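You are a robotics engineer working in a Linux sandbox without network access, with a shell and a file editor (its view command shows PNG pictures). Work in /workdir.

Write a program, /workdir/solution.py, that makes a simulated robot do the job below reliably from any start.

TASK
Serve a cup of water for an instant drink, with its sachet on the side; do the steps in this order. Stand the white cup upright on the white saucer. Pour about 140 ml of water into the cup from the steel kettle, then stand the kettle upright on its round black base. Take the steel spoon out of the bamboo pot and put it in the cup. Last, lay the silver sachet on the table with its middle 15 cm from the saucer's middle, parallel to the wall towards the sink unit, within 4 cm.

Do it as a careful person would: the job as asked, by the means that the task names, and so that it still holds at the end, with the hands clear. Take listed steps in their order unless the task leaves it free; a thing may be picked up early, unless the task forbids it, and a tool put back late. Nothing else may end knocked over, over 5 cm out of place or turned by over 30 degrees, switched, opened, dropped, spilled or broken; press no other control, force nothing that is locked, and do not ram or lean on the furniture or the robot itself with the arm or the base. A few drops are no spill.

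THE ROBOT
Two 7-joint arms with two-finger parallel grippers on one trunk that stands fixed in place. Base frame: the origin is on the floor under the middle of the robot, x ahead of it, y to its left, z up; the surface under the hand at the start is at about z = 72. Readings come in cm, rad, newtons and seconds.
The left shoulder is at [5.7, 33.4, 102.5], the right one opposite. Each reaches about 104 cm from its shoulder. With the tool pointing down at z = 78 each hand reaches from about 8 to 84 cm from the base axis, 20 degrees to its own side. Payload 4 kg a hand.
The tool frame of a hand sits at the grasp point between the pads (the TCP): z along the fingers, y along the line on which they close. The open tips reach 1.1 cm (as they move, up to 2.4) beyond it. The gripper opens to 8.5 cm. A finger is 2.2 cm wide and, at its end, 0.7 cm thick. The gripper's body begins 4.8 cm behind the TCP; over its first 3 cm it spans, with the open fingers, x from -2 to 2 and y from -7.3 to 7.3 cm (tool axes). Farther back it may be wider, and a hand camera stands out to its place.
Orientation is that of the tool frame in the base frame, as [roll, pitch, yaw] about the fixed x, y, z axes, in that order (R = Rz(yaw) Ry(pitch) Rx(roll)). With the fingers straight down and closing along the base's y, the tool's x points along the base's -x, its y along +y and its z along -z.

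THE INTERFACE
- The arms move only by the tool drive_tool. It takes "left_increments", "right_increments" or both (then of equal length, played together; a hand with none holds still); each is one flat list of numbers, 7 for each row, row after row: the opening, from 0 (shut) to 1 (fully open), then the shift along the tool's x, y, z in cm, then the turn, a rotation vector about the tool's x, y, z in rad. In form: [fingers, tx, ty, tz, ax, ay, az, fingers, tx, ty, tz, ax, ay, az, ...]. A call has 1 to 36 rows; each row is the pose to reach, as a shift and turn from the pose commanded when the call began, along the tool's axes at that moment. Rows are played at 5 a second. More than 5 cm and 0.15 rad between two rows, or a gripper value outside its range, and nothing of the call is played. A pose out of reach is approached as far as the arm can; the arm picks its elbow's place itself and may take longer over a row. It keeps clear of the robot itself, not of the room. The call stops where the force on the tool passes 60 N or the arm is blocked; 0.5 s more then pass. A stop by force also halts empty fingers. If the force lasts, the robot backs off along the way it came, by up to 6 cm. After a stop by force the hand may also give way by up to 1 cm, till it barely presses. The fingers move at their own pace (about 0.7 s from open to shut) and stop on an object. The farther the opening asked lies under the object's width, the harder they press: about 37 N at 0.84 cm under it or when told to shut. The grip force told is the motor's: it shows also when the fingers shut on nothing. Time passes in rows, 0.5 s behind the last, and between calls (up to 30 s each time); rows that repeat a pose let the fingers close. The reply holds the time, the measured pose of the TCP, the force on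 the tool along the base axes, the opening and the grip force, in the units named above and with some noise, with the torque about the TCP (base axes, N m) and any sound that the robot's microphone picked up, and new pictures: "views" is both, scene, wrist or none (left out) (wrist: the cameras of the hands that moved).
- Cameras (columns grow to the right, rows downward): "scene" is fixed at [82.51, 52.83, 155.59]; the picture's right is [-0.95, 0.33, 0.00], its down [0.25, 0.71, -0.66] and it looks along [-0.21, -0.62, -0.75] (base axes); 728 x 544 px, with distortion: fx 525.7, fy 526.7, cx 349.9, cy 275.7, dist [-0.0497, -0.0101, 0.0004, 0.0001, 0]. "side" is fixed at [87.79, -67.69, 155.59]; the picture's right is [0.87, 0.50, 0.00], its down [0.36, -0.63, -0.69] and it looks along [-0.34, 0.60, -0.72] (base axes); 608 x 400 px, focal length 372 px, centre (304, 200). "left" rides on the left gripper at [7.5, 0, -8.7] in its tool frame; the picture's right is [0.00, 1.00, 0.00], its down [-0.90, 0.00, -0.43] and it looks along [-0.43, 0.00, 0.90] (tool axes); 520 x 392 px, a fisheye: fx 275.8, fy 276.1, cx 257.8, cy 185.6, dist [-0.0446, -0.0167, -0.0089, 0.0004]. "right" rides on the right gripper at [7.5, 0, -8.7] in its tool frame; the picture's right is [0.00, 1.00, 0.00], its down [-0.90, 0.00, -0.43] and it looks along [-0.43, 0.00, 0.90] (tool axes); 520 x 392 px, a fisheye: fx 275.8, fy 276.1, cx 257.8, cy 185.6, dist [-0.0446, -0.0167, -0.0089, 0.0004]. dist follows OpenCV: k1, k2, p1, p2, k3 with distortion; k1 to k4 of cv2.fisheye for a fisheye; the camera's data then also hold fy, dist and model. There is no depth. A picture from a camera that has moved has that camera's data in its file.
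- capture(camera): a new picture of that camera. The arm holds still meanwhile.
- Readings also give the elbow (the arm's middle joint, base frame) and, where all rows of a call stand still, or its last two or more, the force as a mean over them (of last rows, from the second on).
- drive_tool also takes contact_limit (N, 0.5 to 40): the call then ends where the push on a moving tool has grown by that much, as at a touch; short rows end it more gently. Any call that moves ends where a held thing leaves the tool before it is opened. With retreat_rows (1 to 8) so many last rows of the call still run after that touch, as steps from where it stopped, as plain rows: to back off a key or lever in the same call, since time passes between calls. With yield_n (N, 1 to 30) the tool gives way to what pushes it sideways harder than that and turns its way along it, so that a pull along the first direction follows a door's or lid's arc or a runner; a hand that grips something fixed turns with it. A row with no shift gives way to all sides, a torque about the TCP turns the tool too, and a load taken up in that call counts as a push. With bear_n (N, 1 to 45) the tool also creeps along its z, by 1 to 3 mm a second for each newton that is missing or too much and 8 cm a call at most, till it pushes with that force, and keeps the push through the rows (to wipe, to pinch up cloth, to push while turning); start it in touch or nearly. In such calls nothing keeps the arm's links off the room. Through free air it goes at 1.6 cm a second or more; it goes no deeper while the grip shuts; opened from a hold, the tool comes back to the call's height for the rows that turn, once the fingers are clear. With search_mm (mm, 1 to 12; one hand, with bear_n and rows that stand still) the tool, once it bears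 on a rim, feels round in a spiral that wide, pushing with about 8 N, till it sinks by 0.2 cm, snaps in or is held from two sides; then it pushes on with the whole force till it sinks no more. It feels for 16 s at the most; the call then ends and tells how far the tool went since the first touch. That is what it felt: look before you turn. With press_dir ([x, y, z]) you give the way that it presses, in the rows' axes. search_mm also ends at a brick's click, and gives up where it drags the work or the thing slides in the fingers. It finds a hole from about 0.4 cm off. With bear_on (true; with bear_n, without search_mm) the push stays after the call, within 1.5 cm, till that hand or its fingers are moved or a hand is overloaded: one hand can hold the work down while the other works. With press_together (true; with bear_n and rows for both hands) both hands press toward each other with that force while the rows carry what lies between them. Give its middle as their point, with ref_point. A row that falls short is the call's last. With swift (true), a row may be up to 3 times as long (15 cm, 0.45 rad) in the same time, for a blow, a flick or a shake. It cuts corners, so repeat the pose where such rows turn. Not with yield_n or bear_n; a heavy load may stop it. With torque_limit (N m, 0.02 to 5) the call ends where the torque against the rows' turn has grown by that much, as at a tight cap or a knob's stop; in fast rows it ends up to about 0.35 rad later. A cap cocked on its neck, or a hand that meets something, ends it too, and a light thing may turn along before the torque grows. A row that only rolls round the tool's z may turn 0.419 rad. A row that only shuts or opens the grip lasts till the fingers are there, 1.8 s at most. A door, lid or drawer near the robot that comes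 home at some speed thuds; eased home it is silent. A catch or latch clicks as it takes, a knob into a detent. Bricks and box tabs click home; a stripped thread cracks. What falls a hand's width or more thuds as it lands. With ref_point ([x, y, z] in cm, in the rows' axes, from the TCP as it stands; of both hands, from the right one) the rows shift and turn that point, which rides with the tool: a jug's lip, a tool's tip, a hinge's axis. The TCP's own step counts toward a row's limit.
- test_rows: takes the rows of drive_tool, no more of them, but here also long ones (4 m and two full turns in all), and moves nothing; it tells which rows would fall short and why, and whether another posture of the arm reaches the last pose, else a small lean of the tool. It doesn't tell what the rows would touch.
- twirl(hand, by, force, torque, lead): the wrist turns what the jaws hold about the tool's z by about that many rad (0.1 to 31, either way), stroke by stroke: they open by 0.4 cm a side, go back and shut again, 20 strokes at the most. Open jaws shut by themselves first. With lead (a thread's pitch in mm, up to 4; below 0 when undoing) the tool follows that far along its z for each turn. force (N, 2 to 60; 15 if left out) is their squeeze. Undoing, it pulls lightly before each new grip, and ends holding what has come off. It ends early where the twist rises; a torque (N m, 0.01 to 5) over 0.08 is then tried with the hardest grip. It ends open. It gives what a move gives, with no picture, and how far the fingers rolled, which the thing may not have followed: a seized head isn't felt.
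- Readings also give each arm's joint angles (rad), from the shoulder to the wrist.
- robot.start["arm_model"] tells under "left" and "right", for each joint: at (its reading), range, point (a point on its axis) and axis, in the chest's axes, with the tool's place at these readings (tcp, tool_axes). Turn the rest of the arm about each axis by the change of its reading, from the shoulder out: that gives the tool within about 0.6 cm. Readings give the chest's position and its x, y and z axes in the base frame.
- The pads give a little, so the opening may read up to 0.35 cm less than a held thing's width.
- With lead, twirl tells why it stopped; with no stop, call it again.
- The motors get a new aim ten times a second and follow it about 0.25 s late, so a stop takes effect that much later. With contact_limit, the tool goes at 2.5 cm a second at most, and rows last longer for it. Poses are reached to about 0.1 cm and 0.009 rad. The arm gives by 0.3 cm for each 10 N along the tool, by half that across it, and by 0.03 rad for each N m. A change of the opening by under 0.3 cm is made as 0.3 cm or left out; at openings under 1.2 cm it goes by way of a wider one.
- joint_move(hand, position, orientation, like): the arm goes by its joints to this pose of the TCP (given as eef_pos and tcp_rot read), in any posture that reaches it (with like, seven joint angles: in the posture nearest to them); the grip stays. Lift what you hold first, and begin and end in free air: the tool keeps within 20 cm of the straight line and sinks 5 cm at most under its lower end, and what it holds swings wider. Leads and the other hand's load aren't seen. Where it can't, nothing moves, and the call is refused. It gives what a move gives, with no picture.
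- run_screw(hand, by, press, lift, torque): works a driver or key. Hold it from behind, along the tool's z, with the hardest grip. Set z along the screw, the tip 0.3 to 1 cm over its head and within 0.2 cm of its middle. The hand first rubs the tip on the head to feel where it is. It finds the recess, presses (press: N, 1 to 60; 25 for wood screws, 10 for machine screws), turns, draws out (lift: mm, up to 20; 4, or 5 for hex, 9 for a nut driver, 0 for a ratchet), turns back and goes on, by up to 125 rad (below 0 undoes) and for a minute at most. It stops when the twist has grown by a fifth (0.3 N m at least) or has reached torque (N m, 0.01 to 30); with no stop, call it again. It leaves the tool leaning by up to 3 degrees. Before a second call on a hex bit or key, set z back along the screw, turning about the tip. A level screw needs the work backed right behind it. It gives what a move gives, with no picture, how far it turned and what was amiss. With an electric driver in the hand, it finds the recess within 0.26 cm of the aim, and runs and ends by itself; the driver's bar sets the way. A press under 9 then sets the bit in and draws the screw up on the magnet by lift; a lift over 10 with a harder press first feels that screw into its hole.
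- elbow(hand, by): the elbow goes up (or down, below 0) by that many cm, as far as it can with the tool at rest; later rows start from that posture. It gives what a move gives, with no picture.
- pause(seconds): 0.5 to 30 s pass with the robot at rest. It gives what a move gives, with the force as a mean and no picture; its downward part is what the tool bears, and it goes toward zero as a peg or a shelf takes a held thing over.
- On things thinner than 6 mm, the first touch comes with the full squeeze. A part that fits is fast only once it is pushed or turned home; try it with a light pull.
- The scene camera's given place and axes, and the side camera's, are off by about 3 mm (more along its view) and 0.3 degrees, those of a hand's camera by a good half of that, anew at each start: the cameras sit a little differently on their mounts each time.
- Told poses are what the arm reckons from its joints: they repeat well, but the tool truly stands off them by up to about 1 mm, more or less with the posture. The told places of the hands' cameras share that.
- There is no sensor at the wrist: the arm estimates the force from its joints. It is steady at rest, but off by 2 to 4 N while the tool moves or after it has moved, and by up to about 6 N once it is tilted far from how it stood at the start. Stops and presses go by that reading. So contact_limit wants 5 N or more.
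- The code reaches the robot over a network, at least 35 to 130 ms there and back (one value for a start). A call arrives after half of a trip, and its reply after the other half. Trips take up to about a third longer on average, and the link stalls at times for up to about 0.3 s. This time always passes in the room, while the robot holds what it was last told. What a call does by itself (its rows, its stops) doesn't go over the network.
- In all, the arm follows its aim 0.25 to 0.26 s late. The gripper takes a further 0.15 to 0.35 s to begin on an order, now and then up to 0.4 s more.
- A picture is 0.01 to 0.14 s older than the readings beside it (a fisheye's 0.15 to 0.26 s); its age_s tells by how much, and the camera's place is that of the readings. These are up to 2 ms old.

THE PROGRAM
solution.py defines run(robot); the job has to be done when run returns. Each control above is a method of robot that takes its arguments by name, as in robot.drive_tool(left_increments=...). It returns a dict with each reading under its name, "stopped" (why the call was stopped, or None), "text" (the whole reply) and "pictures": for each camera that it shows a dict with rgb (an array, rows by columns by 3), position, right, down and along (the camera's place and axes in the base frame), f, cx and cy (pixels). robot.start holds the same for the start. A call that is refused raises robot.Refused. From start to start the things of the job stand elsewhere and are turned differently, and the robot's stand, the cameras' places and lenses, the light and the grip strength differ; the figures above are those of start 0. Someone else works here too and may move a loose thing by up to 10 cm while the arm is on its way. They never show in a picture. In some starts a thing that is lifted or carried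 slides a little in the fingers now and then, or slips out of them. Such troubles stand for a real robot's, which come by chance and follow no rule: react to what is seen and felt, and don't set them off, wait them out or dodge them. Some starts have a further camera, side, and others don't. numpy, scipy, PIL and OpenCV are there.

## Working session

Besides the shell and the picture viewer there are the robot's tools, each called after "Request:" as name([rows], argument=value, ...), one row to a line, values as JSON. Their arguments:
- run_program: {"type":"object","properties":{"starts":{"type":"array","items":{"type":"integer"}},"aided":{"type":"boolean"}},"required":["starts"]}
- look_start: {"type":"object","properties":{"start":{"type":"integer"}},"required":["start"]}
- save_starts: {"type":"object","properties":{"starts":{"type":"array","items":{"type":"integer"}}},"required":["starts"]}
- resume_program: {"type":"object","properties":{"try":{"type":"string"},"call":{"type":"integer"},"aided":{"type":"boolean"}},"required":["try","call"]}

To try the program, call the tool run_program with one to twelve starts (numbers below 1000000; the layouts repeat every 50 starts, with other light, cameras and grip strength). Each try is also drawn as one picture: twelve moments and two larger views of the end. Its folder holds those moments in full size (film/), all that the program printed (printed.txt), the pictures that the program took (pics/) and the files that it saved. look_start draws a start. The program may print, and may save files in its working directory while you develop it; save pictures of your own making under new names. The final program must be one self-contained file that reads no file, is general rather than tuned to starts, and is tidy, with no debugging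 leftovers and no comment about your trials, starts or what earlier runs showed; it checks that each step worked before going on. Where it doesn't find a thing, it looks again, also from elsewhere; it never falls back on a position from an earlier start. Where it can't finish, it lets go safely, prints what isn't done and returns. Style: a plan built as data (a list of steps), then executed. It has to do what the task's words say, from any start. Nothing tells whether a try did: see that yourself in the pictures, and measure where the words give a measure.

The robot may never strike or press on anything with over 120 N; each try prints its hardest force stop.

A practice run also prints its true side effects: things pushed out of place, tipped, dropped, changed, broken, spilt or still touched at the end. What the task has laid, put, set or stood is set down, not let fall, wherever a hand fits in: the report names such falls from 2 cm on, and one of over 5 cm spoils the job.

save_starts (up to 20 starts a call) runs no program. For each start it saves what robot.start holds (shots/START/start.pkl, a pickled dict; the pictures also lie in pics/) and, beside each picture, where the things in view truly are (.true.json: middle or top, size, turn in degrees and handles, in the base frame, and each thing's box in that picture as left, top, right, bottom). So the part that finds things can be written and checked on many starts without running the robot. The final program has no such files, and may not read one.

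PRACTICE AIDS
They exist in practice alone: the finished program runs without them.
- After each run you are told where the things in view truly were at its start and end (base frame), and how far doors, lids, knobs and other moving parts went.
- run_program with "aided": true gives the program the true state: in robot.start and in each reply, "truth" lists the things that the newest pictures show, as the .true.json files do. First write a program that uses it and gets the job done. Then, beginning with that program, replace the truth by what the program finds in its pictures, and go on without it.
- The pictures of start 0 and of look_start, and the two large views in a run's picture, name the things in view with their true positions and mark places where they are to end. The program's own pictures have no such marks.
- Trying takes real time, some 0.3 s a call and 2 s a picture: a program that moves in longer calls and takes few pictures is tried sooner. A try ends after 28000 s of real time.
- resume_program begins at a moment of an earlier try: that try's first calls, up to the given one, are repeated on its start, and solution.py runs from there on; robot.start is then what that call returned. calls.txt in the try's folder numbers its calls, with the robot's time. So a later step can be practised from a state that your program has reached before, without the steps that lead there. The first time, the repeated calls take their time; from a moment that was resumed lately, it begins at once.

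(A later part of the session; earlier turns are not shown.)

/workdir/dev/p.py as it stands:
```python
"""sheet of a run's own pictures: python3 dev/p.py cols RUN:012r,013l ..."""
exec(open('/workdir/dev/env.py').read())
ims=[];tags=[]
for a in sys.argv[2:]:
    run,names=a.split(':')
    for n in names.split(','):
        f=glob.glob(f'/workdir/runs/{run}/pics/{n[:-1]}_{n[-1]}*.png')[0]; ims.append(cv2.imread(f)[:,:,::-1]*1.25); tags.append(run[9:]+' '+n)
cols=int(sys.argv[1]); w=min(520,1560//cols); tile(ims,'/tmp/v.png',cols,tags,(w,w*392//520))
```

View /tmp/v.png

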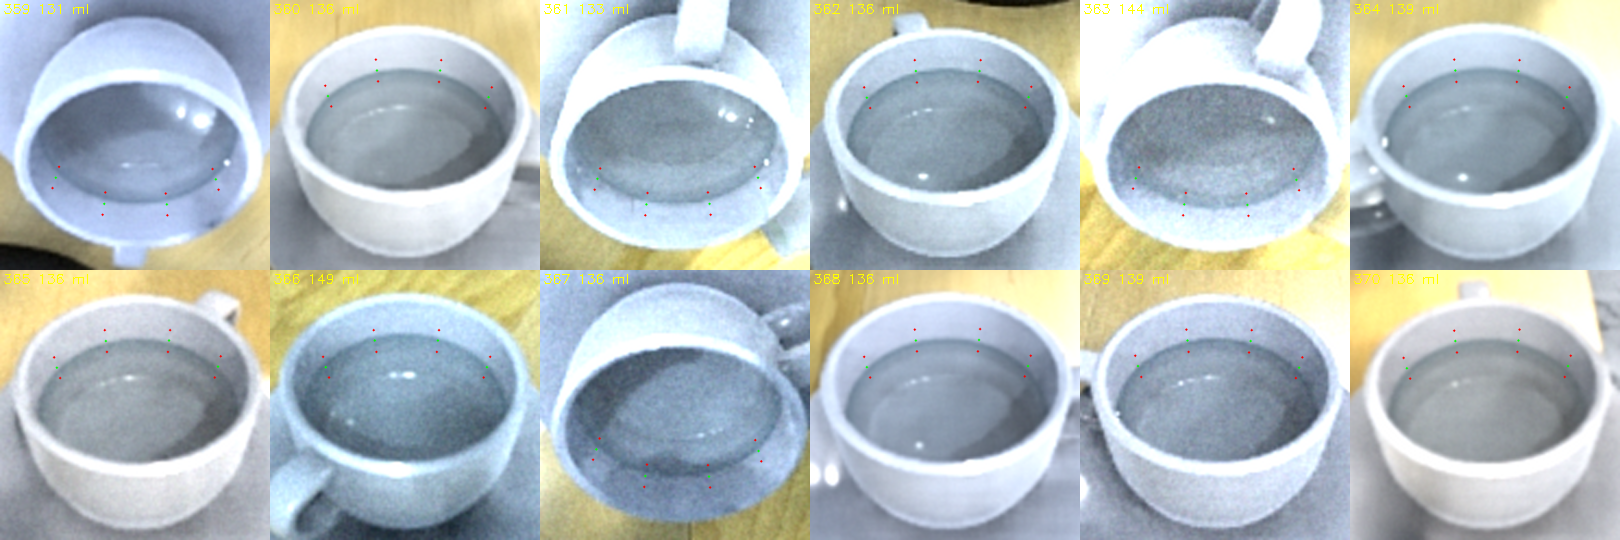

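View /workdir/runs/052_start369/film.png

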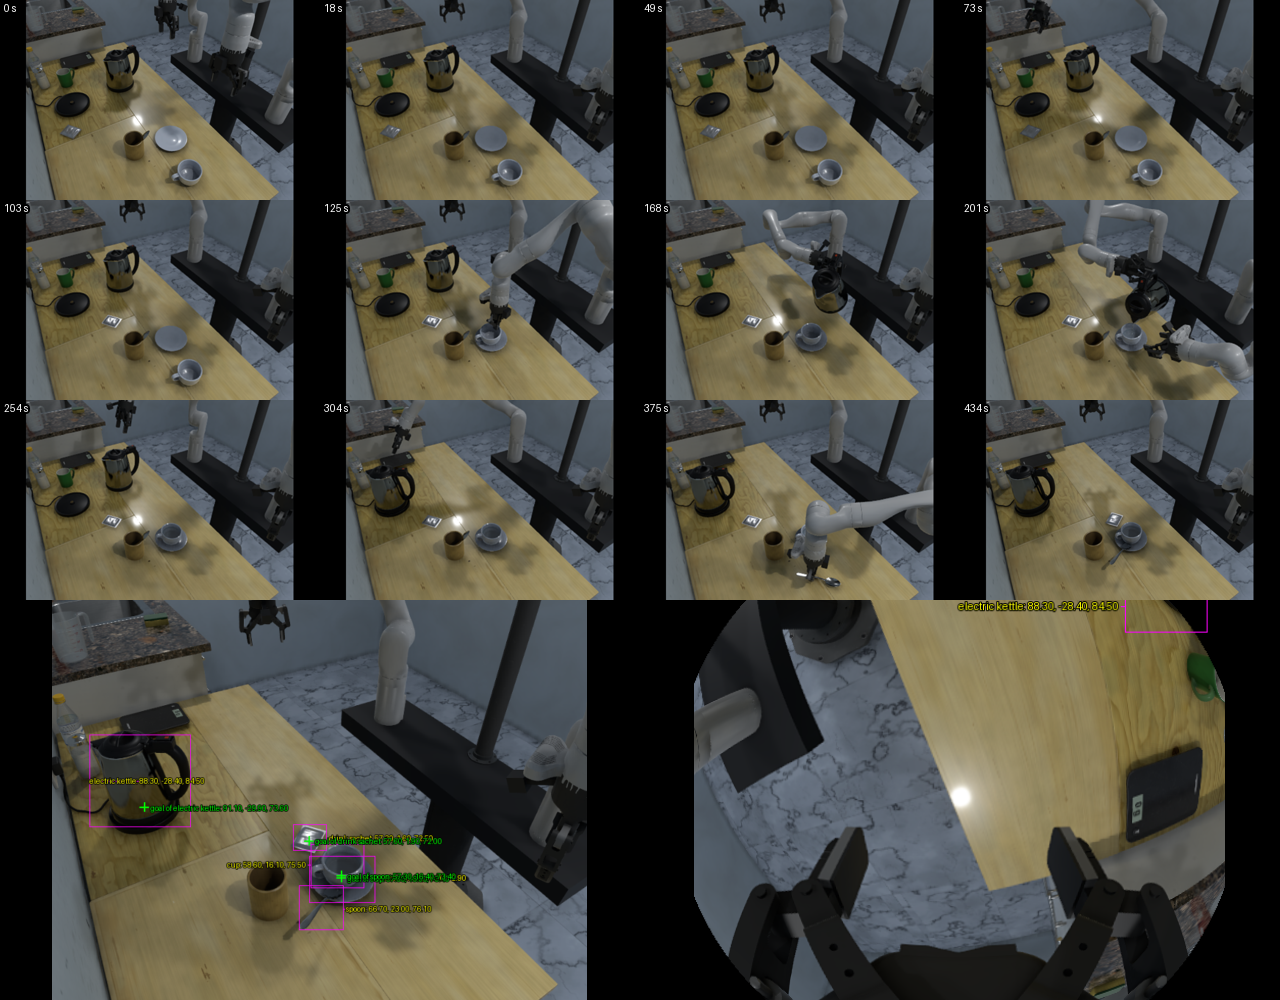

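```bash
cd /workdir; python3 dev/p.py 3 052_start369:256l,257l,260l,264l,276l,281r; cat src/b_arms.py
```

```text
# ---------------------------------------------------------------- arms

OPEN = 8.5
CAMERA = (np.array([7.5, 0.0, -8.7]), frame([-0.43, 0.0, 0.903], np.array([1.0, 0.0, 0.0])))
# Balls (x, y, z, radius) round the gripper's body, its camera and the wrist, in the tool frame.
WRIST_BALLS = np.array([[0, 0, -7.5, 2.9], [0, 0, -11.5, 4.3], [0, 0, -16, 4.7], [0, 0, -21, 4.7],
                        [0, 0, -26, 4.9], [0, 0, -31, 5.3], [7.3, 0, -10.2, 2.7], [-5, 0, -11, 2.5],
                        [6, 2.2, -17.5, 2.6], [6, -2.2, -17.5, 2.6]])
# Upright cylinders (x, y, radius, top) round the robot's own stand.
STAND = [(0, 0, 4, 200), (6, 33, 5.5, 108), (6, -33, 5.5, 108)] + [(4, y, 13, 74) for y in range(-36, 37, 9)]
SHELF = (23, 133)  # how far the wall shelf stands out, and the height of its underside
EASY_TORQUE = 33  # N m; with a tenth more the shoulder gives way
HOME = np.array([-1.0, 0.4, -0.9, 1.55, 0.35, 1.4, 1.3])  # joint angles with the hand high and to its own side
USUAL_JOINTS = [-1.6, 0.1, -2.0, 0.8, -1.0, 0.8, -2.7], [0.6, 1.8, 0.6, 2.0, 1.0, 1.8, 2.7]  # from, to

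Way = namedtuple('Way', 'cost poses label', defaults=[None])


def fingertip(opening):
    """How far the fingers' ends reach beyond the TCP."""
    return 2.35 - 1.25 * (opening / OPEN) ** 2.5


def finger_balls(opening):
    half = opening / 2
    side = [[0, half + 0.4, 0.6, 1.2], [0, half + 0.8, -1.5, 1.4], [0, half + 1.4, -3.8, 1.7],
            [0, 3.6 + 0.35 * half, -6.5, 2.1]]
    return np.vstack([side, np.multiply(side, [1, -1, 1, 1])])


def gap_to(posts, centres, radii):
    """The least gap between upright cylinders (x, y, radius, top) and each set of balls."""
    x, y, radius, top = np.array(posts, float).T
    side, above = np.hypot(centres[..., :1] - x, centres[..., 1:2] - y) - radius, centres[..., 2:] - top
    gap = np.hypot(np.maximum(side, 0), np.maximum(above, 0)) + np.minimum(np.maximum(side, above), 0)
    return (gap - radii[:, None]).min((1, 2))


class Chain:
    """Kinematics of one arm, for many postures at once."""

    def __init__(self, start, name):
        model, chest = start['arm_model'][name], np.array(start['chest position'])
        self.zero = np.array(model['at'])
        self.points = np.array(model['point']) + chest
        self.axes = np.array([unit(axis) for axis in model['axis']])
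        self.tcp = np.array(model['tcp']) + chest
        self.tool = Rotation.from_matrix(np.transpose(model['tool_axes'])).as_matrix()
        self.low, self.high = np.array(model['range']).T
        self.low[[1, 3]] = -0.6, 0.25  # keep away from leaning back and from a straight elbow

    def forward(self, q):
        """Tool places and rotations, and the joints' points and axes."""
        rot, shift = np.tile(np.eye(3), (len(q), 1, 1)), np.zeros((len(q), 3))
        points, axes = np.empty((len(q), 7, 3)), np.empty((len(q), 7, 3))
        for i in range(7):
            points[:, i], axes[:, i] = rot @ self.points[i] + shift, rot @ self.axes[i]
            rot = rot @ turn(np.outer(q[:, i] - self.zero[i], self.axes[i]))
            shift = points[:, i] - rot @ self.points[i]
        return rot @ self.tcp + shift, rot @ self.tool, points, axes

    def approach(self, q, place, rot, rounds):
        """Least-motion steps toward a pose, as the arm's controller takes them; also the miss in cm."""
        for left in range(rounds, -1, -1):
            at, facing, points, axes = self.forward(q)
            error = np.hstack([(place - at) / 100, turn_vector(rot @ facing.transpose(0, 2, 1))])
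            if not left:
                return q, np.linalg.norm(error * [100, 100, 100, 30, 30, 30], axis=1)
            jac = np.concatenate([np.cross(axes, at[:, None] - points) / 100, axes], 2)
            for _ in range(2):
                gram = jac.transpose(0, 2, 1) @ jac + 2e-4 * np.eye(6)
                step = (jac @ np.linalg.solve(gram, error[..., None]))[..., 0]
                jac[((q <= self.low) & (step < 0)) | ((q >= self.high) & (step > 0))] = 0
            q = np.clip(q + step / np.maximum(1, np.abs(step).max(1, keepdims=True) / 0.4), self.low, self.high)

    def strain(self, q, weight):
        """The torque in N m on the shoulder from the arm itself and a weight (x, y, z, kg) in the tool frame."""
        at, facing, points, axes = self.forward(q)
        masses = [(1.92, points[:, 3]), (2.1, points[:, 5]), (1.07, at), (weight[3], at + facing @ weight[:3])]
        moment = sum(kilos * (place - points[:, 1]) for kilos, place in masses)
        return 0.0981 * np.abs(np.cross(moment, axes[:, 1])[:, 2])

    def balls(self, q, on_tool):
        """Centres and radii of balls round the arm (the upper arm's come first) and round on_tool."""
        at, facing, points, _ = self.forward(q)
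        parts = np.linspace(0, 1, 5)[None, :, None]
        shoulder, elbow, wrist = (points[:, i, None] for i in (1, 3, 5))
        links = [(shoulder + parts * (elbow - shoulder))[:, 2:], (elbow + parts * (wrist - elbow))[:, 1:4]]
        tool = at[:, None] + on_tool[:, :3] @ facing.transpose(0, 2, 1)
        return np.concatenate(links + [tool], 1), np.r_[[5.5] * 3, [5.0] * 3, on_tool[:, 3]]


class Hand:
    """One arm with its gripper and camera: plans ways through the room and drives along them."""

    def __init__(self, robot, name, readings, room):
        self.robot, self.name, self.readings, self.room = robot, name, readings, room
        self.chain = Chain(robot.start, name)
        self.random = np.random.default_rng(0)
        self.other = None
        self.load = np.zeros((0, 4))
        self.asked, self.aim, self.taken_at = OPEN, self.pose, None

    def read(self, what):
        return np.array(self.readings[f'{self.name}_{what}'], float)

    @property
    def pose(self):
        return self.read('eef_pos'), Rotation.from_euler('xyz', self.read('tcp_rot')).as_matrix()

    @property
    def joints(self):
        return self.read('joint angles')

    @property
    def opening(self):
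        return float(self.read('opening'))

    def call(self, control, **arguments):
        try:
            reply = getattr(self.robot, control)(**arguments)
        except self.robot.Refused as refusal:
            raise Trouble(f'{control} was refused: {refusal}') from None
        self.readings.update(reply)
        return reply

    def look(self):
        return Picture(self.call('capture', camera=self.name)['pictures'][self.name], self.pose, self.opening)

    # planning

    def clearance(self, q, near=(), taken=None, opening=OPEN, load=None):
        """The least gap to the room and the rest of the robot.

        Fingers and load may touch the things named in near, and the thing named by taken is left out.
        """
        load = self.load if load is None else load
        centres, radii = self.chain.balls(q, np.vstack([WRIST_BALLS, finger_balls(opening), load]))
        body = 6 + len(WRIST_BALLS)
        gaps = [gap_to(STAND, centres[:, 3:], radii[3:]) - 1, self.room.gap(centres, radii, (taken, *near)),
                self.room.gap(centres[:, :body], radii[:body], [taken]),
                (centres[..., 2] - radii)[:, :body if near or taken else None].min(1) - self.room.floor]
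        theirs, sizes = self.other.chain.balls(self.other.joints[None],
                                               np.vstack([WRIST_BALLS, finger_balls(OPEN), self.other.load]))
        squares = (centres ** 2).sum(2)[..., None] + (theirs[0] ** 2).sum(1) - 2 * centres @ theirs[0].T
        gaps.append((np.sqrt(np.maximum(squares, 0)) - radii[:, None] - sizes).min((1, 2)) - 3)
        return np.min(gaps, 0)

    def rate(self, q, paths, burden=None, **room):
        """Follow paths (as many poses each) from the postures q: the cost of each, infinite if it can't be done.

        A burden is a pair: the indices of some poses, and the weight that the arm has to hold up there.
        """
        counts = [max(steps_between(path[i], path[i + 1], 6, 0.25) for path in paths) for i in range(len(paths[0]) - 1)]
        fine = [[path[0]] + [pose for i, n in enumerate(counts) for pose in between(path[i], path[i + 1], n)]
                for path in paths]
        each = len(q) // len(paths)
        miss, strain, gap, margin, wrist = (np.full(len(q), value) for value in (0, 0, np.inf, np.inf, np.inf))
        for index, poses in enumerate(zip(*fine)):
            place, rot = (np.repeat(part, each, 0) for part in zip(*poses))
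            q, error = self.chain.approach(q, place, rot, 3)
            miss, gap = np.maximum(miss, error), np.minimum(gap, self.clearance(q, **room))
            margin = np.c_[margin, q - self.chain.low, self.chain.high - q].min(1)
            wrist = np.minimum(wrist, q[:, 5])
            if burden and index in np.cumsum([0] + counts)[burden[0]]:
                strain = np.maximum(strain, self.chain.strain(q, burden[1]))
        cost = (0.5 * np.maximum(0, 3 - gap) ** 2 + 25 * np.maximum(0, 0.3 - margin) ** 2
                + 6 * np.clip(0.5 - wrist, 0, 1) + 0.5 * np.maximum(0, strain - EASY_TORQUE) ** 2)
        return np.where((miss < 0.3) & (gap > 0.2), cost, np.inf)

    def rank(self, ways, **room):
        """Triples (cost, way, first posture) of the ways that the arm can follow, the best first."""
        ways = [way for way in ways if np.isfinite(way.cost)]
        if not ways:
            return []
        tries = max(6, 240 // len(ways))
        seeds = self.random.uniform(*USUAL_JOINTS, (len(ways), tries, 7))
        seeds[:, 0] = self.joints
        place, rot = (np.repeat(part, tries, 0) for part in zip(*(way.poses[0] for way in ways)))
        q = self.chain.approach(np.clip(seeds.reshape(-1, 7), self.chain.low, self.chain.high), place, rot, 25)[0]
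        cost = self.rate(q, [way.poses for way in ways], **room) + np.repeat([way.cost for way in ways], tries)
        cost += 0.25 * np.linalg.norm(q - self.joints, axis=1)
        return [(cost[i], ways[i // tries], q[i]) for i in np.argsort(cost) if np.isfinite(cost[i])]

    def route(self, goal):
        """Postures that lead to the goal along clear straight lines in joint space, or None."""
        start = self.joints
        need = min(2.0, self.clearance(np.array([start, goal])).min() - 0.3)
        parts = np.linspace(0, 1, 16)[:, None]
        detours = self.random.normal(0, 1, (150, 7)) * self.random.uniform(0.1, 0.7, (150, 1))
        vias = np.clip((start + goal) / 2 + detours, self.chain.low + 0.1, self.chain.high - 0.1)
        vias = sorted(vias, key=lambda via: np.linalg.norm(via - start) + np.linalg.norm(goal - via))
        for via in [(start + goal) / 2] + vias:
            line = np.vstack([start + parts * (via - start), via + parts * (goal - via)])
            if self.clearance(line).min() > need:
                return [via, goal]
        return None

    def begin(self, ways, **room):
        """Go by the joints to the first pose of the best way, and return that way."""
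        for _, way, q in self.rank(ways, **room)[:6]:
            route = self.route(q)
            if route:
                self.travel(route)
                self.follow([way.poses[0]])
                return way
        raise Trouble(f'the {self.name} arm finds no clear way')

    def choose(self, ways, **room):
        """The best of the ways that lead on from the present pose."""
        costs = self.rate(np.tile(self.joints, (len(ways), 1)), [[self.aim] + way.poses for way in ways], **room)
        costs += [way.cost for way in ways]
        if not np.isfinite(costs.min()):
            raise Trouble(f'the {self.name} arm finds no clear way on')
        return ways[int(np.argmin(costs))]

    # moving

    def set_joints(self, q):
        place, rot = (part[0] for part in self.chain.forward(q[None])[:2])
        reply = self.call('joint_move', hand=self.name, position=place.tolist(), like=q.tolist(),
                          orientation=Rotation.from_matrix(rot).as_euler('xyz').tolist())
        self.aim = self.pose
        if reply['stopped']:
            raise Trouble(f'the {self.name} arm was stopped on its way')

    def travel(self, route):
        """Drive the tool along the route if the arm would keep near its postures, else move the joints themselves."""
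        ends = [self.joints] + route
        line = np.vstack([np.linspace(a, b, 2 + int(np.abs(b - a).max() / 0.05))[1:] for a, b in zip(ends, route)])
        poses, kept = list(zip(*self.chain.forward(line)[:2])), [self.aim]
        for pose, then in zip(poses, poses[1:]):
            if steps_between(kept[-1], then, 4.5, 0.14) > 1:
                kept.append(pose)
        kept = kept[1:] + poses[-1:]
        track = [(self.joints[None], [0])]
        for pose in kept:
            track.append(self.chain.approach(track[-1][0], *pose, 4))
        track, miss = (np.concatenate(part) for part in zip(*track))
        smooth = miss.max() < 0.5 and np.abs(np.diff(track, axis=0)).max() < 0.4
        if (smooth and np.abs(track[-1] - route[-1]).max() < 0.7
                and self.clearance(track).min() > min(1.5, self.clearance(line).min() - 0.3)):
            self.follow(kept, 4.6, 0.145)
            route = route[-1:]
        for goal in route:
            change = np.abs(goal - self.joints).max()
            if change > 0.15:
                for q in np.linspace(self.joints, goal, 2 + int(change))[1:]:
                    self.set_joints(q)

    def drive(self, rows, **options):
        """Play rows (pose, opening) in one call. Returns why it stopped, or None."""
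        to_tool, numbers = inverse(self.aim), []
        for pose, opening in rows:
            shift, rot = compose(to_tool, pose)
            numbers += [min(1.0, max(0.0, opening / OPEN)), *shift, *turn_vector(rot)]
        options[f'{self.name}_increments'] = [float(number) for number in numbers]
        stopped = self.call('drive_tool', **options)['stopped']
        self.aim, self.asked = rows[-1]
        if stopped or steps_between(self.aim, self.pose, 1.2, 0.15) > 1:
            self.aim = self.pose
            return stopped or 'fell short'
        return None

    def rows(self, poses, shift, angle, opening=None):
        opening = self.asked if opening is None else opening
        return [(pose, opening) for a, b in zip([self.aim] + poses, poses)
                for pose in between(a, b, steps_between(a, b, shift, angle))]

    def follow(self, poses, shift=3.0, angle=0.1, opening=None):
        """Move the tool through the poses, in steps of at most shift and angle."""
        rows = self.rows(poses, shift, angle, opening)
        for first in range(0, len(rows), 36):
            stopped = self.drive(rows[first:first + 36])
            if stopped:
                raise Trouble(f'{self.name} hand: {stopped}')

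    def feel(self, pose, shift, limit=6):
        """Move gently toward the pose, reckoned from where the tool truly is. True if something was touched."""
        self.aim = self.pose
        return bool(self.drive(self.rows([pose], shift, 0.04)[:36], contact_limit=limit))

    def enclose(self, pose):
        """Bring the open fingers round a thing."""
        if self.feel(pose, 0.8, 8) and np.linalg.norm(self.pose[0] - pose[0]) > 0.5:
            raise Trouble(f'the {self.name} fingers met something')

    def grip(self, opening):
        """Move the fingers alone. A stop halts them, so the order is then given once more."""
        if self.drive([(self.aim, opening)]):
            self.drive([(self.aim, opening)])

    def squeeze(self, opening, thinnest, thickest):
        self.grip(opening)
        if not thinnest < self.opening < thickest or self.read('gripper_force') < 2:
            raise Trouble(f'the {self.name} fingers closed to {self.opening:.1f} cm')
        self.taken_at = self.aim

    def release(self, opening):
        self.grip(opening)
        self.taken_at = None

    def let_go(self):
        """Put what the fingers still hold back where they took it, and draw the hand away."""
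        if self.taken_at and self.opening > 0.25 and self.read('gripper_force') > 1:
            lift = max(2.0, self.aim[0][2] - self.taken_at[0][2])
            self.follow([raised(self.aim, 1), raised(self.taken_at, lift + 1), raised(self.taken_at, 2)], 2)
            self.feel(self.taken_at, 0.3)
        self.release(min(OPEN, self.opening + 2))
        if self.aim[0][2] < TABLE + TALLEST:
            self.drive(self.rows([backed(self.aim, 7), raised(backed(self.aim, 7), 4)], 1.5, 0.1))

    def go_home(self):
        if np.abs(self.joints - HOME).max() < 0.2:
            return
        route = self.route(HOME)
        if not route:
            raise Trouble(f'the {self.name} arm finds no clear way home')
        self.travel(route)
```

View /tmp/v.png

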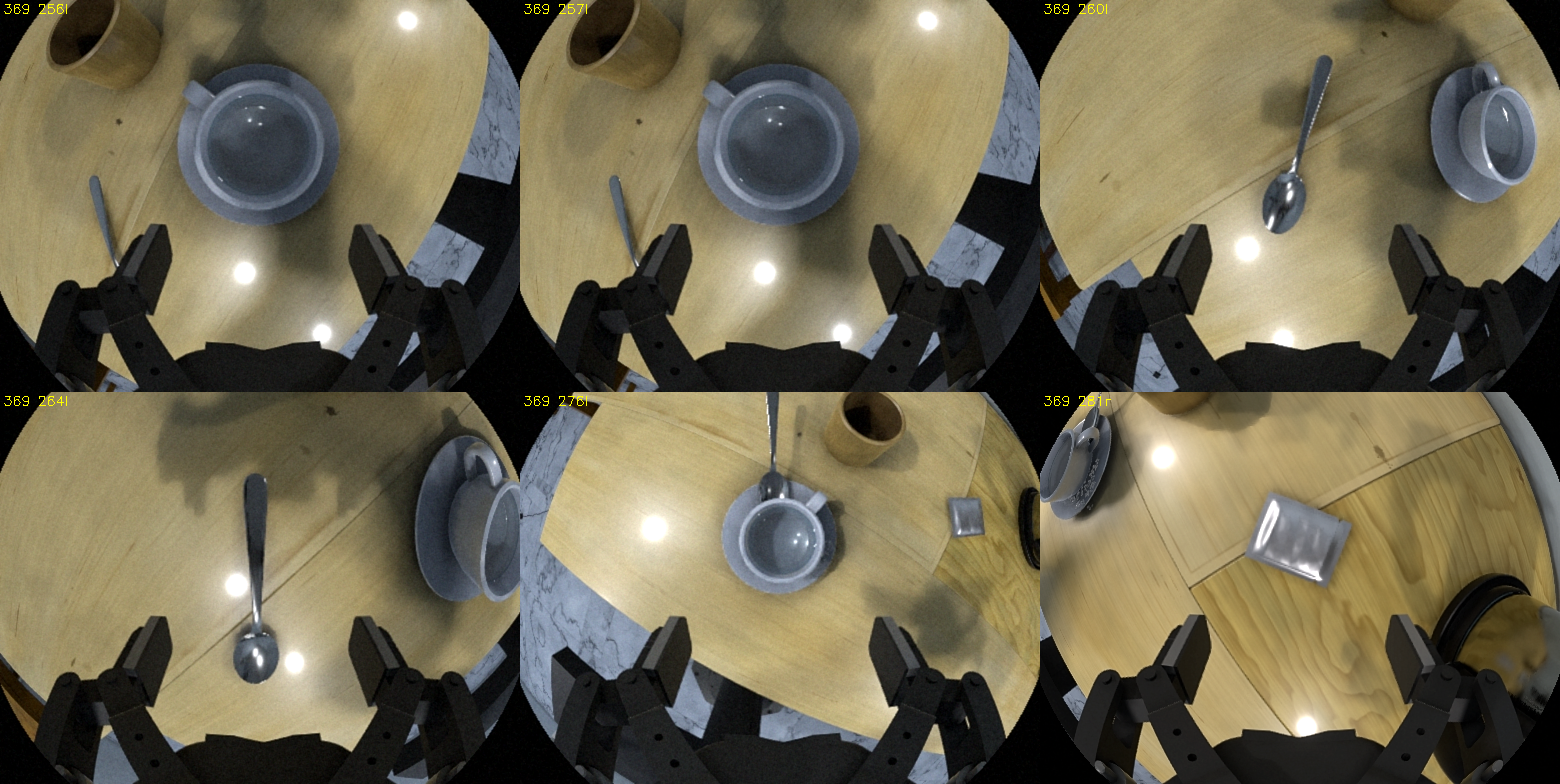

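```bash
cd /workdir
cat > solution.py <<'E'
def run(robot):
    print(robot.start['text'])
    for cam in ('left', 'scene', 'side'):
        r = robot.capture(camera=cam)
        print([t for t in r.get('truth', []) if 'spoon' in str(t) or 'cup' in str(t)])
E
cat src/c_vision.py
```

```text
# ---------------------------------------------------------------- seeing

Thing = namedtuple('Thing', 'place heading', defaults=[0.0])  # the middle of its foot, and the way its x axis points
# Points in a thing's frame where a cue holds. With normals they lie on an outline, outside which it does not hold.
Part = namedtuple('Part', 'cue weight points normals', defaults=[None])

# Heights over the cup's foot, and its inner radius there.
CUP_INSIDE = np.array([[0.7, 2.8], [1.2, 3.0], [1.5, 3.25], [2.0, 3.5], [3.0, 3.85], [4.5, 4.12], [6.0, 4.25]])
# Points along the middle of the kettle's handle.
HANDLE = np.array([[13.4, 0, 8.6], [13.8, 0, 10.4], [13.9, 0, 12.2], [13.8, 0, 14], [13.5, 0, 16], [12.6, 0, 17.9]])


def ring(centre, radii, heights, angles):
    """Points on circles about an upright axis: one row for each radius and height, one column for each angle."""
    radii, heights = np.broadcast_arrays(radii, heights)
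    outward = np.stack([np.cos(angles), np.sin(angles), 0 * angles], -1)
    return centre + radii[:, None, None] * outward + heights[:, None, None] * UP


def circle(radius, height, count=24, span=2 * np.pi):
    outward = ring(0, [1.0], [0.0], (np.arange(count) - count // 2) * span / count)[0]
    return radius * outward + height * UP, outward


def sides(*corners, count=8):
    """Points and normals along a line through the corners on a thing's left side, and along its mirror image."""
    corners = np.array(corners, float)
    at = np.linspace(0, len(corners) - 1, 2 * count + 1)[1::2]
    steps = np.diff(corners, axis=0)[at.astype(int)]
    points, normals = corners[at.astype(int)] + steps * (at % 1)[:, None], np.cross(UP, steps)
    normals /= np.linalg.norm(normals, axis=1, keepdims=True)
    return np.vstack([points, points * [1, -1, 1]]), np.vstack([normals, normals * [1, -1, 1]])


# How each thing looks from above, and some parts from the side.
LOOKS = {
    'saucer': [Part('grey', 4, *circle(7.4, 1.8)), Part('pale', 1, circle(6, 1.4, 12)[0])],
    'cup': [Part('grey', 4, *circle(4.8, 5.8)), Part('pale', 1, circle(4.2, 5.8, 12)[0]),
            Part('grey', 1.5, *sides([5.4, 0.6, 4.9], [7.1, 0.6, 4.9], count=3))],
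    'inside of the cup': [Part('grey', 1, circle(2.5, 5.8, 16)[0])],
    'rim': [Part(cue, weight, circle(radius, 0, 48)[0] @ turn([0, 2.5 * DEG, 0]) + 5.9 * UP)  # it may lean a little
            for cue, weight, radius in (('light', 2, 4.45), ('shade', 1, 3.98), ('shade', 1, 4.92))],
    'kettle': [Part('black', 3, *circle(5.75, 20.3)), Part('black', 0.5, circle(3, 20.6, 8)[0]),
               Part('black', 3.5, *sides([7, 1.6, 20.6], [12.6, 1.6, 20.6], count=5)),
               Part('black', 1.5, *sides([-8, 0.4, 19.9], [-5.3, 2.6, 20.1], count=3))],
    'switch': [Part('red or glaring', 1, np.array([[11.25, 0, 22.2]]))],
    'handle': [Part('dark', 3, HANDLE), Part('bare', 2, HANDLE + [2.6, 0, 0.7])],
    'base': [Part('black', 4, *circle(9.5, 1.5)), Part('black', 1, circle(4.5, 1.6, 8)[0])],
    'edge of the base': [Part('dark', 1, *circle(9.4, 0.2, 25, 2.7))],
    'foot on the base': [Part('black', 1, circle(8.0, 4.0, 25, 2.4)[0], UP)],
    'pot': [Part('dark', 4, *circle(3.55, 10)), Part('dark', 1, circle(1.5, 10, 8)[0])],
    'mug': [Part('green', 1, circle(3.2, height, 8)[0]) for height in (2, 5)] + [Part('pale', 2, *circle(3.85, 9.5))],
    'sachet': [Part('pale', 0.5, *circle(3.9, 0.5)), Part('pale', 1, circle(1.8, 0.8, 8)[0]),
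               Part('pale', 4, *sides([-3.25, 0, 0.5], [-3.25, 4.1, 0.5], [0, 4.1, 0.5], [3.25, 4.1, 0.5],
                                      [3.25, 0, 0.5], count=12))],
    'leaning spoon': [Part('bare', 1, *sides([-2.8, 0.75, 1.0], [2.2, 0.3, 8.5])),
                      Part('grey', 1, *sides([5.2, 1.8, 12.8], [6.2, 1.4, 14.4], [6.8, 0, 15.1], count=4))],
    'spoon': [Part('grey', 1.8, *sides([-8.6, 0.7, 0.4], [2.6, 0.3, 1], count=10)),
              Part('grey', 1, *sides([3.2, 0.5, 1], [4.4, 1.5, 1], [6, 1.8, 1], [7.8, 1.3, 1], [8.8, 0, 1], count=8))],
    'stirring spoon': [Part('grey', 1, *sides([7.6, 0.55, 8.4], [11.6, 0.7, 11.1]))],
}
ROUND = ('saucer', 'base', 'pot', 'mug')
DARK_CUES = ('black', 'dark', 'grey')


class Picture:
    """A hand camera's picture, and cues from -1 to 1 that tell the things from the wooden table."""

    def __init__(self, data, tool, opening):
        self.data = data
        self.rgb = np.asarray(data['rgb'], np.float32)
        self.eye = np.array(data['position'], float)
        self.axes = np.array([data['right'], data['down'], data['along']], float)
        self.clear = self.beside_fingers(tool, opening)
        red, green, blue = np.moveaxis(cv2.GaussianBlur(self.rgb, (0, 0), 0.8) + 5, -1, 0)
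        warm, tint, light = np.log(red / blue), np.log(green / red), red + green + blue
        lit = self.clear & (light > 0.6 * np.median(light[self.clear]))
        wood = lit & (warm > np.percentile(warm[lit], 80) - 0.2)
        warm, tint, light = warm - np.median(warm[wood]), tint - np.median(tint[wood]), light / np.median(light[wood])
        grey, bright = (-0.29 - warm) / 0.12, np.log(light / cv2.GaussianBlur(light, (0, 0), 5)) / 0.05
        cues = {'wood': np.minimum(-grey, (light - 0.3) / 0.1), 'grey': grey, 'light': bright, 'shade': -bright,
                'pale': np.minimum(np.minimum(grey, (light - 0.42) / 0.12), (0.3 - tint) / 0.08),
                'black': np.minimum(grey + 1, (0.55 - light) / 0.2), 'dark': (0.5 - light) / 0.15,
                'bare': (light - 0.2) / 0.1, 'green': np.minimum((tint - 0.35) / 0.1, (light - 0.2) / 0.1),
                'red': np.minimum((-0.4 - tint) / 0.1, (light - 0.15) / 0.1)}
        cues['red or glaring'] = np.maximum(cues['red'], np.minimum(grey, (light - 1.3) / 0.1))
        self.cues = {name: (np.clip(cue, -1, 1) * self.clear).astype(np.float32) for name, cue in cues.items()}

    def beside_fingers(self, tool, opening):
        """The pixels that show the room, not the gripper or the lens's dark corners."""
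        height, width = self.rgb.shape[:2]
        half, tip = opening / 2, 2.7 - 1.3 * opening / OPEN
        side = np.array([[2, 1, -4.2], [-1.3, half - 0.4, -2], [-1.3, half - 0.4, tip], [1.5, half - 0.4, tip],
                         [1.5, half + 1.4, tip], [1.8, half + 2.6, -1.5], [2.5, 8.5, -4.5]])
        line = self.project(tool[0] + np.vstack([side[::-1] * [1, -1, 1], side]) @ tool[1].T)
        clear = cv2.circle(np.zeros((height, width), np.uint8), (width // 2, height // 2), int(0.5 * width), 1, -1)
        return cv2.fillPoly(clear, [np.vstack([[0, height], line, [width, height]]).astype(np.int32)], 0) > 0

    def hide(self, foot, radius, height, cues=None):
        """Draw no conclusions from the part of the picture that an upright cylinder covers."""
        points = ring(foot, [radius], [0, height], np.arange(12) * 30 * DEG).reshape(-1, 3)
        hull = cv2.convexHull(self.project(points).astype(np.int32))
        for name in cues or self.cues:
            cv2.fillConvexPoly(self.cues[name], hull, 0)

    def project(self, points):
        x, y, z = np.moveaxis((points - self.eye) @ self.axes.T, -1, 0)
        aside = np.hypot(x, y) + 1e-9
        angle = np.minimum(np.arctan2(aside, z), 1.35)
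        scale = angle * np.polyval([*self.data['dist'][::-1], 1], angle ** 2) / aside
        lens = self.data
        return np.stack([lens['cx'] + lens['f'] * x * scale, lens['cy'] + lens['fy'] * y * scale], -1)

    def sample(self, image, points):
        """The image's values at a two-dimensional array of points; 0 outside it."""
        return cv2.remap(image, self.project(points).astype(np.float32), None, cv2.INTER_LINEAR)

    def match(self, parts, places, headings, margin):
        """How well a thing at each of these places, so turned, agrees with the picture: from -1 to 1."""
        cos, sin = np.cos(headings)[:, None], np.sin(headings)[:, None]

        def mean(cue, points):
            x, y, z = points.T
            there = places[:, None] + np.stack([cos * x - sin * y, sin * x + cos * y, z + 0 * cos], -1)
            return self.sample(self.cues[cue], there).mean(1)

        scores = [mean(cue, points) if normals is None else
                  (mean(cue, points - margin * normals) - mean(cue, points + margin * normals)) / 2
                  for cue, _, points, normals in parts]
        return np.average(scores, 0, [part.weight for part in parts])


def agreement(pictures, parts, places, headings, margin):
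    return sum(np.maximum(picture.match(parts, places, headings, margin), 0) ** 3 for picture in pictures) ** (1 / 3)


def spread(shifts, angles):
    x, y, angle = (part.ravel() for part in np.meshgrid(shifts, shifts, angles))
    return np.c_[x, y, 0 * x], angle


def around(place, reach, step):
    return place + spread(np.arange(-reach, reach + step / 2, step), [0])[0]


def refine(pictures, look, guess):
    """The best match close to the guess, in ever finer steps: (thing, how well it agrees)."""
    (place, heading), steps = guess, np.arange(-3, 4)
    for step, margin, angle in ((0.45, 0.6, 0.09), (0.2, 0.35, 0.04), (0.07, 0.2, 0.012)):
        shifts, angles = spread(steps * step, [0] if look in ROUND else steps * angle)
        scores = agreement(pictures, LOOKS[look], place + shifts, heading + angles, margin)
        best = scores >= scores.max() - 0.004
        place, heading = place + shifts[best].mean(0), heading + angles[best].mean()
    return Thing(place, wrap(heading)), agreement(pictures, LOOKS[look], place[None], np.array([heading]), 0.45)[0]


def search(pictures, look, places):
    """The best match near any of these places, turned whichever way: (thing, how well it agrees)."""
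    parts, turns = LOOKS[look], np.zeros(1) if look in ROUND else np.arange(24) * 15 * DEG
    if 'spoon' not in look:  # the other things' first two parts are round, which narrows the places down quickly
        places = places[np.argsort(-agreement(pictures, parts[:2], places, np.zeros(len(places)), 1.0))[:40]]
    scores = np.array([agreement(pictures, parts, places, np.full(len(places), heading), 0.9) for heading in turns])
    found = []
    for _ in range(3):
        row, column = np.unravel_index(np.argmax(scores), scores.shape)
        found.append(refine(pictures, look, Thing(places[column], turns[row])))
        scores[np.ix_(np.abs(wrap(turns - turns[row])) < 0.6, np.linalg.norm(places - places[column], axis=1) < 3)] = 0
    return max(found, key=lambda match: match[1])


def fits(pictures, look, thing, play, rises=(0,)):
    """How well the thing agrees with the least fitting of the pictures, if it may be a little off its place."""
    shifts, angles = spread(np.arange(-play, play + 0.1, 0.3), [thing.heading])
    return max(np.min([picture.match(LOOKS[look], thing.place + shifts + rise * UP, angles, 0.6)
                       for picture in pictures], 0).max() for rise in rises)


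def near_side(picture, look, place):
    """The middle of a round thing near this place, from the arc that it turns to the camera; None if there is none."""
    places = around(place, 6, 0.15)
    scores = picture.match(LOOKS[look], places, np.full(len(places), heading_of(picture.eye - place)), 0.3)
    return places[scores > scores.max() - 0.01].mean(0) if scores.max() > 0.3 else None


def table_span(pictures):
    """The x of the table's front edge and of the wall behind it."""
    xs, ys = np.arange(5, 135, 0.5), np.arange(-45, 40, 2.0)
    grid = np.stack(np.broadcast_arrays(xs[:, None], ys, TABLE), -1)
    wood = np.max([picture.sample(picture.cues['wood'], grid) for picture in pictures], 0)
    inside = np.cumsum((wood > 0.3).mean(1) - 0.35)
    wall = int(np.argmax(inside))
    return xs[np.argmin(inside[:wall + 1])], xs[wall]


def water_in(picture, cup):
    """The millilitres in the cup, from the line round its far wall below which the wall looks less red."""
    heights = np.arange(CUP_INSIDE[0, 0], 5.75, 0.05)
    radii = np.interp(heights, *CUP_INSIDE.T)
    wall = ring(cup, radii, heights, heading_of(cup - picture.eye) + np.linspace(-1.3, 1.3, 78))
    strips = picture.sample(picture.rgb, wall).reshape(len(heights), -1, 6, 3).mean(2) + 5
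    rise = cv2.filter2D(np.log(strips) @ [1.05, -0.5, -0.5], -1, np.r_[[-1] * 6, 0, [1] * 6][:, None] / 6)
    light = strips[heights > 1.7].mean((0, 2))  # the line fades in the shade
    score = np.average(np.clip(rise, -0.02, 0.08), 1, light ** 4) * (heights > 1.4) * (heights < 5.4)
    line = int(np.argmax(score))
    return float(np.sum(np.pi * radii[:line + 1] ** 2) * 0.05) if score[line] > 0.021 else 0.0
```

Request:
resume_program(try="052_start369", call=235, aided=true)

```text
start 369: the program ran to its end; ended at 383 s after 3 calls; force stops 0; side effects: spoon is still touched; picture: runs/053_start369/film.png
truly, at the start (base frame, cm): cup middle [63.2, 36.0, 75.0], turned -9.0 degrees; saucer middle [57.6, 16.9, 72.9], turned -90.0 degrees; electric kettle middle [57.7, -35.0, 82.9], turned -169.0 degrees; kettle base top [91.1, -29.9, 73.6], turned -138.0 degrees; spoon middle [73.7, 16.1, 79.9], turned 142.0 degrees; drink sachet middle [96.4, -10.6, 72.5], turned -142.0 degrees; pale worktable top top [72.7, -14.0, 72.0], turned -90.0 degrees; kettle switch middle [50.7, -36.5, 93.7], turned to 0.0 degrees (shut 0.0, open 14.0); kettle lid middle [61.1, -34.4, 92.6], turned to -0.0 degrees (shut 0.0, open 78.0); bamboo pot middle [75.0, 15.0, 77.0], turned -90.0 degrees
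truly, at the end (base frame, cm): cup middle [58.8, 16.2, 75.5], turned -12.0 degrees; saucer middle [57.6, 16.9, 72.9], turned -90.0 degrees; electric kettle middle [88.3, -28.4, 84.5], turned 148.0 degrees; kettle base top [91.1, -29.9, 73.6], turned -138.0 degrees; spoon middle [62.9, 20.8, 81.8], turned -151.0 degrees; drink sachet middle [76.6, -7.1, 72.5], turned -142.0 degrees; pale worktable top top [72.7, -14.0, 72.0], turned -90.0 degrees; bamboo pot middle [75.0, 15.0, 77.0], turned -90.0 degrees; tear strip middle [79.1, -10.3, 72.5], turned -142.0 degrees
truly, parts that move: kettle switch turns from 0 (shut) to 14 (open) degrees: 0 at the start, 0 to 0 on the way, 0 at the end; kettle lid turns from 0 (shut) to 78 (open) degrees: -0 at the start, -0 to -0 on the way, -0 at the end; kitchen scale tare button slides from 0 (shut) to 2 (open) mm: -0 at the start, -0 to -0 on the way, -0 at the end
clock: 382.8
left_eef_pos: [62.03, 20.04, 86.26]
left_tcp_rot: [-3.135, -0.611, 0.623]
left_force: [-0.6, 0.8, -0.7]
left_moment: [-0.17, -0.22, -0.06]
left_opening: 1.11
left_gripper_force: 43.3
left_joint angles: [0.391, 0.703, -0.185, 1.709, 1.072, 0.787, -1.957]
left_elbow: [31.3, 23.19, 134.68]
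right_eef_pos: [42.87, -49.12, 103.72]
right_tcp_rot: [-3.102, 0.042, 1.241]
right_force: [-0.2, -0.1, 2.5]
right_moment: [-0.09, 0.11, 0.02]
right_opening: 8.49
right_gripper_force: 0.1
right_joint angles: [-0.988, 0.389, -0.871, 1.553, 0.333, 1.391, 1.318]
right_elbow: [13.91, -46.31, 141.6]
left joints allow a turn about the tool's z of: [5.061, -2.793]
chest position: [0.0, -0.0, 102.47]
chest axes: [[1.0, 0.0, 0.0], [0.0, 1.0, 0.0], [0.0, 0.0, 1.0]]
[{'name': 'cup', 'centre': [58.8, 16.2, 75.5], 'size': [12.1, 9.4, 6.0], 'yaw': -12.0, 'tilt': 0, 'foot_top_z': [72.5, 78.5], 'handles': [[64.3, 15.0, 76.7]]}, {'name': 'spoon', 'centre': [62.8, 20.8, 81.8], 'size': [17.6, 3.8, 1.4], 'yaw': -151.0, 'tilt': 75, 'foot_top_z': [73.1, 90.6]}]
[{'name': 'cup', 'centre': [58.8, 16.2, 75.5], 'size': [12.1, 9.4, 6.0], 'yaw': -12.0, 'tilt': 0, 'foot_top_z': [72.5, 78.5], 'handles': [[64.3, 15.0, 76.7]]}, {'name': 'spoon', 'centre': [62.9, 20.8, 81.8], 'size': [17.6, 3.8, 1.4], 'yaw': -151.0, 'tilt': 75, 'foot_top_z': [73.1, 90.6]}]
[{'name': 'cup', 'centre': [58.8, 16.2, 75.5], 'size': [12.1, 9.4, 6.0], 'yaw': -12.0, 'tilt': 0, 'foot_top_z': [72.5, 78.5], 'handles': [[64.3, 15.0, 76.7]]}, {'name': 'spoon', 'centre': [62.9, 20.8, 81.8], 'size': [17.6, 3.8, 1.4], 'yaw': -151.0, 'tilt': 75, 'foot_top_z': [73.1, 90.6]}]
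```

```bash
cd /workdir; cp /tmp/final_b.py solution.py; ls runs/053_start369/pics; python3 - <<'E'
import cv2,glob,numpy as np
fs=sorted(glob.glob('/workdir/runs/053_start369/pics/*.png'))
print(fs)
ims=[cv2.imread(f) for f in fs[-3:]]
H=560
ims=[cv2.resize(i,(int(i.shape[1]*H/i.shape[0]),H)) for i in ims]
cv2.imwrite('/tmp/v.png',np.hstack(ims))
E
```

```text
272_left.json
272_left.png
273_scene.json
273_scene.png
274_side.json
274_side.png
['/workdir/runs/053_start369/pics/272_left.png', '/workdir/runs/053_start369/pics/273_scene.png', '/workdir/runs/053_start369/pics/274_side.png']
```

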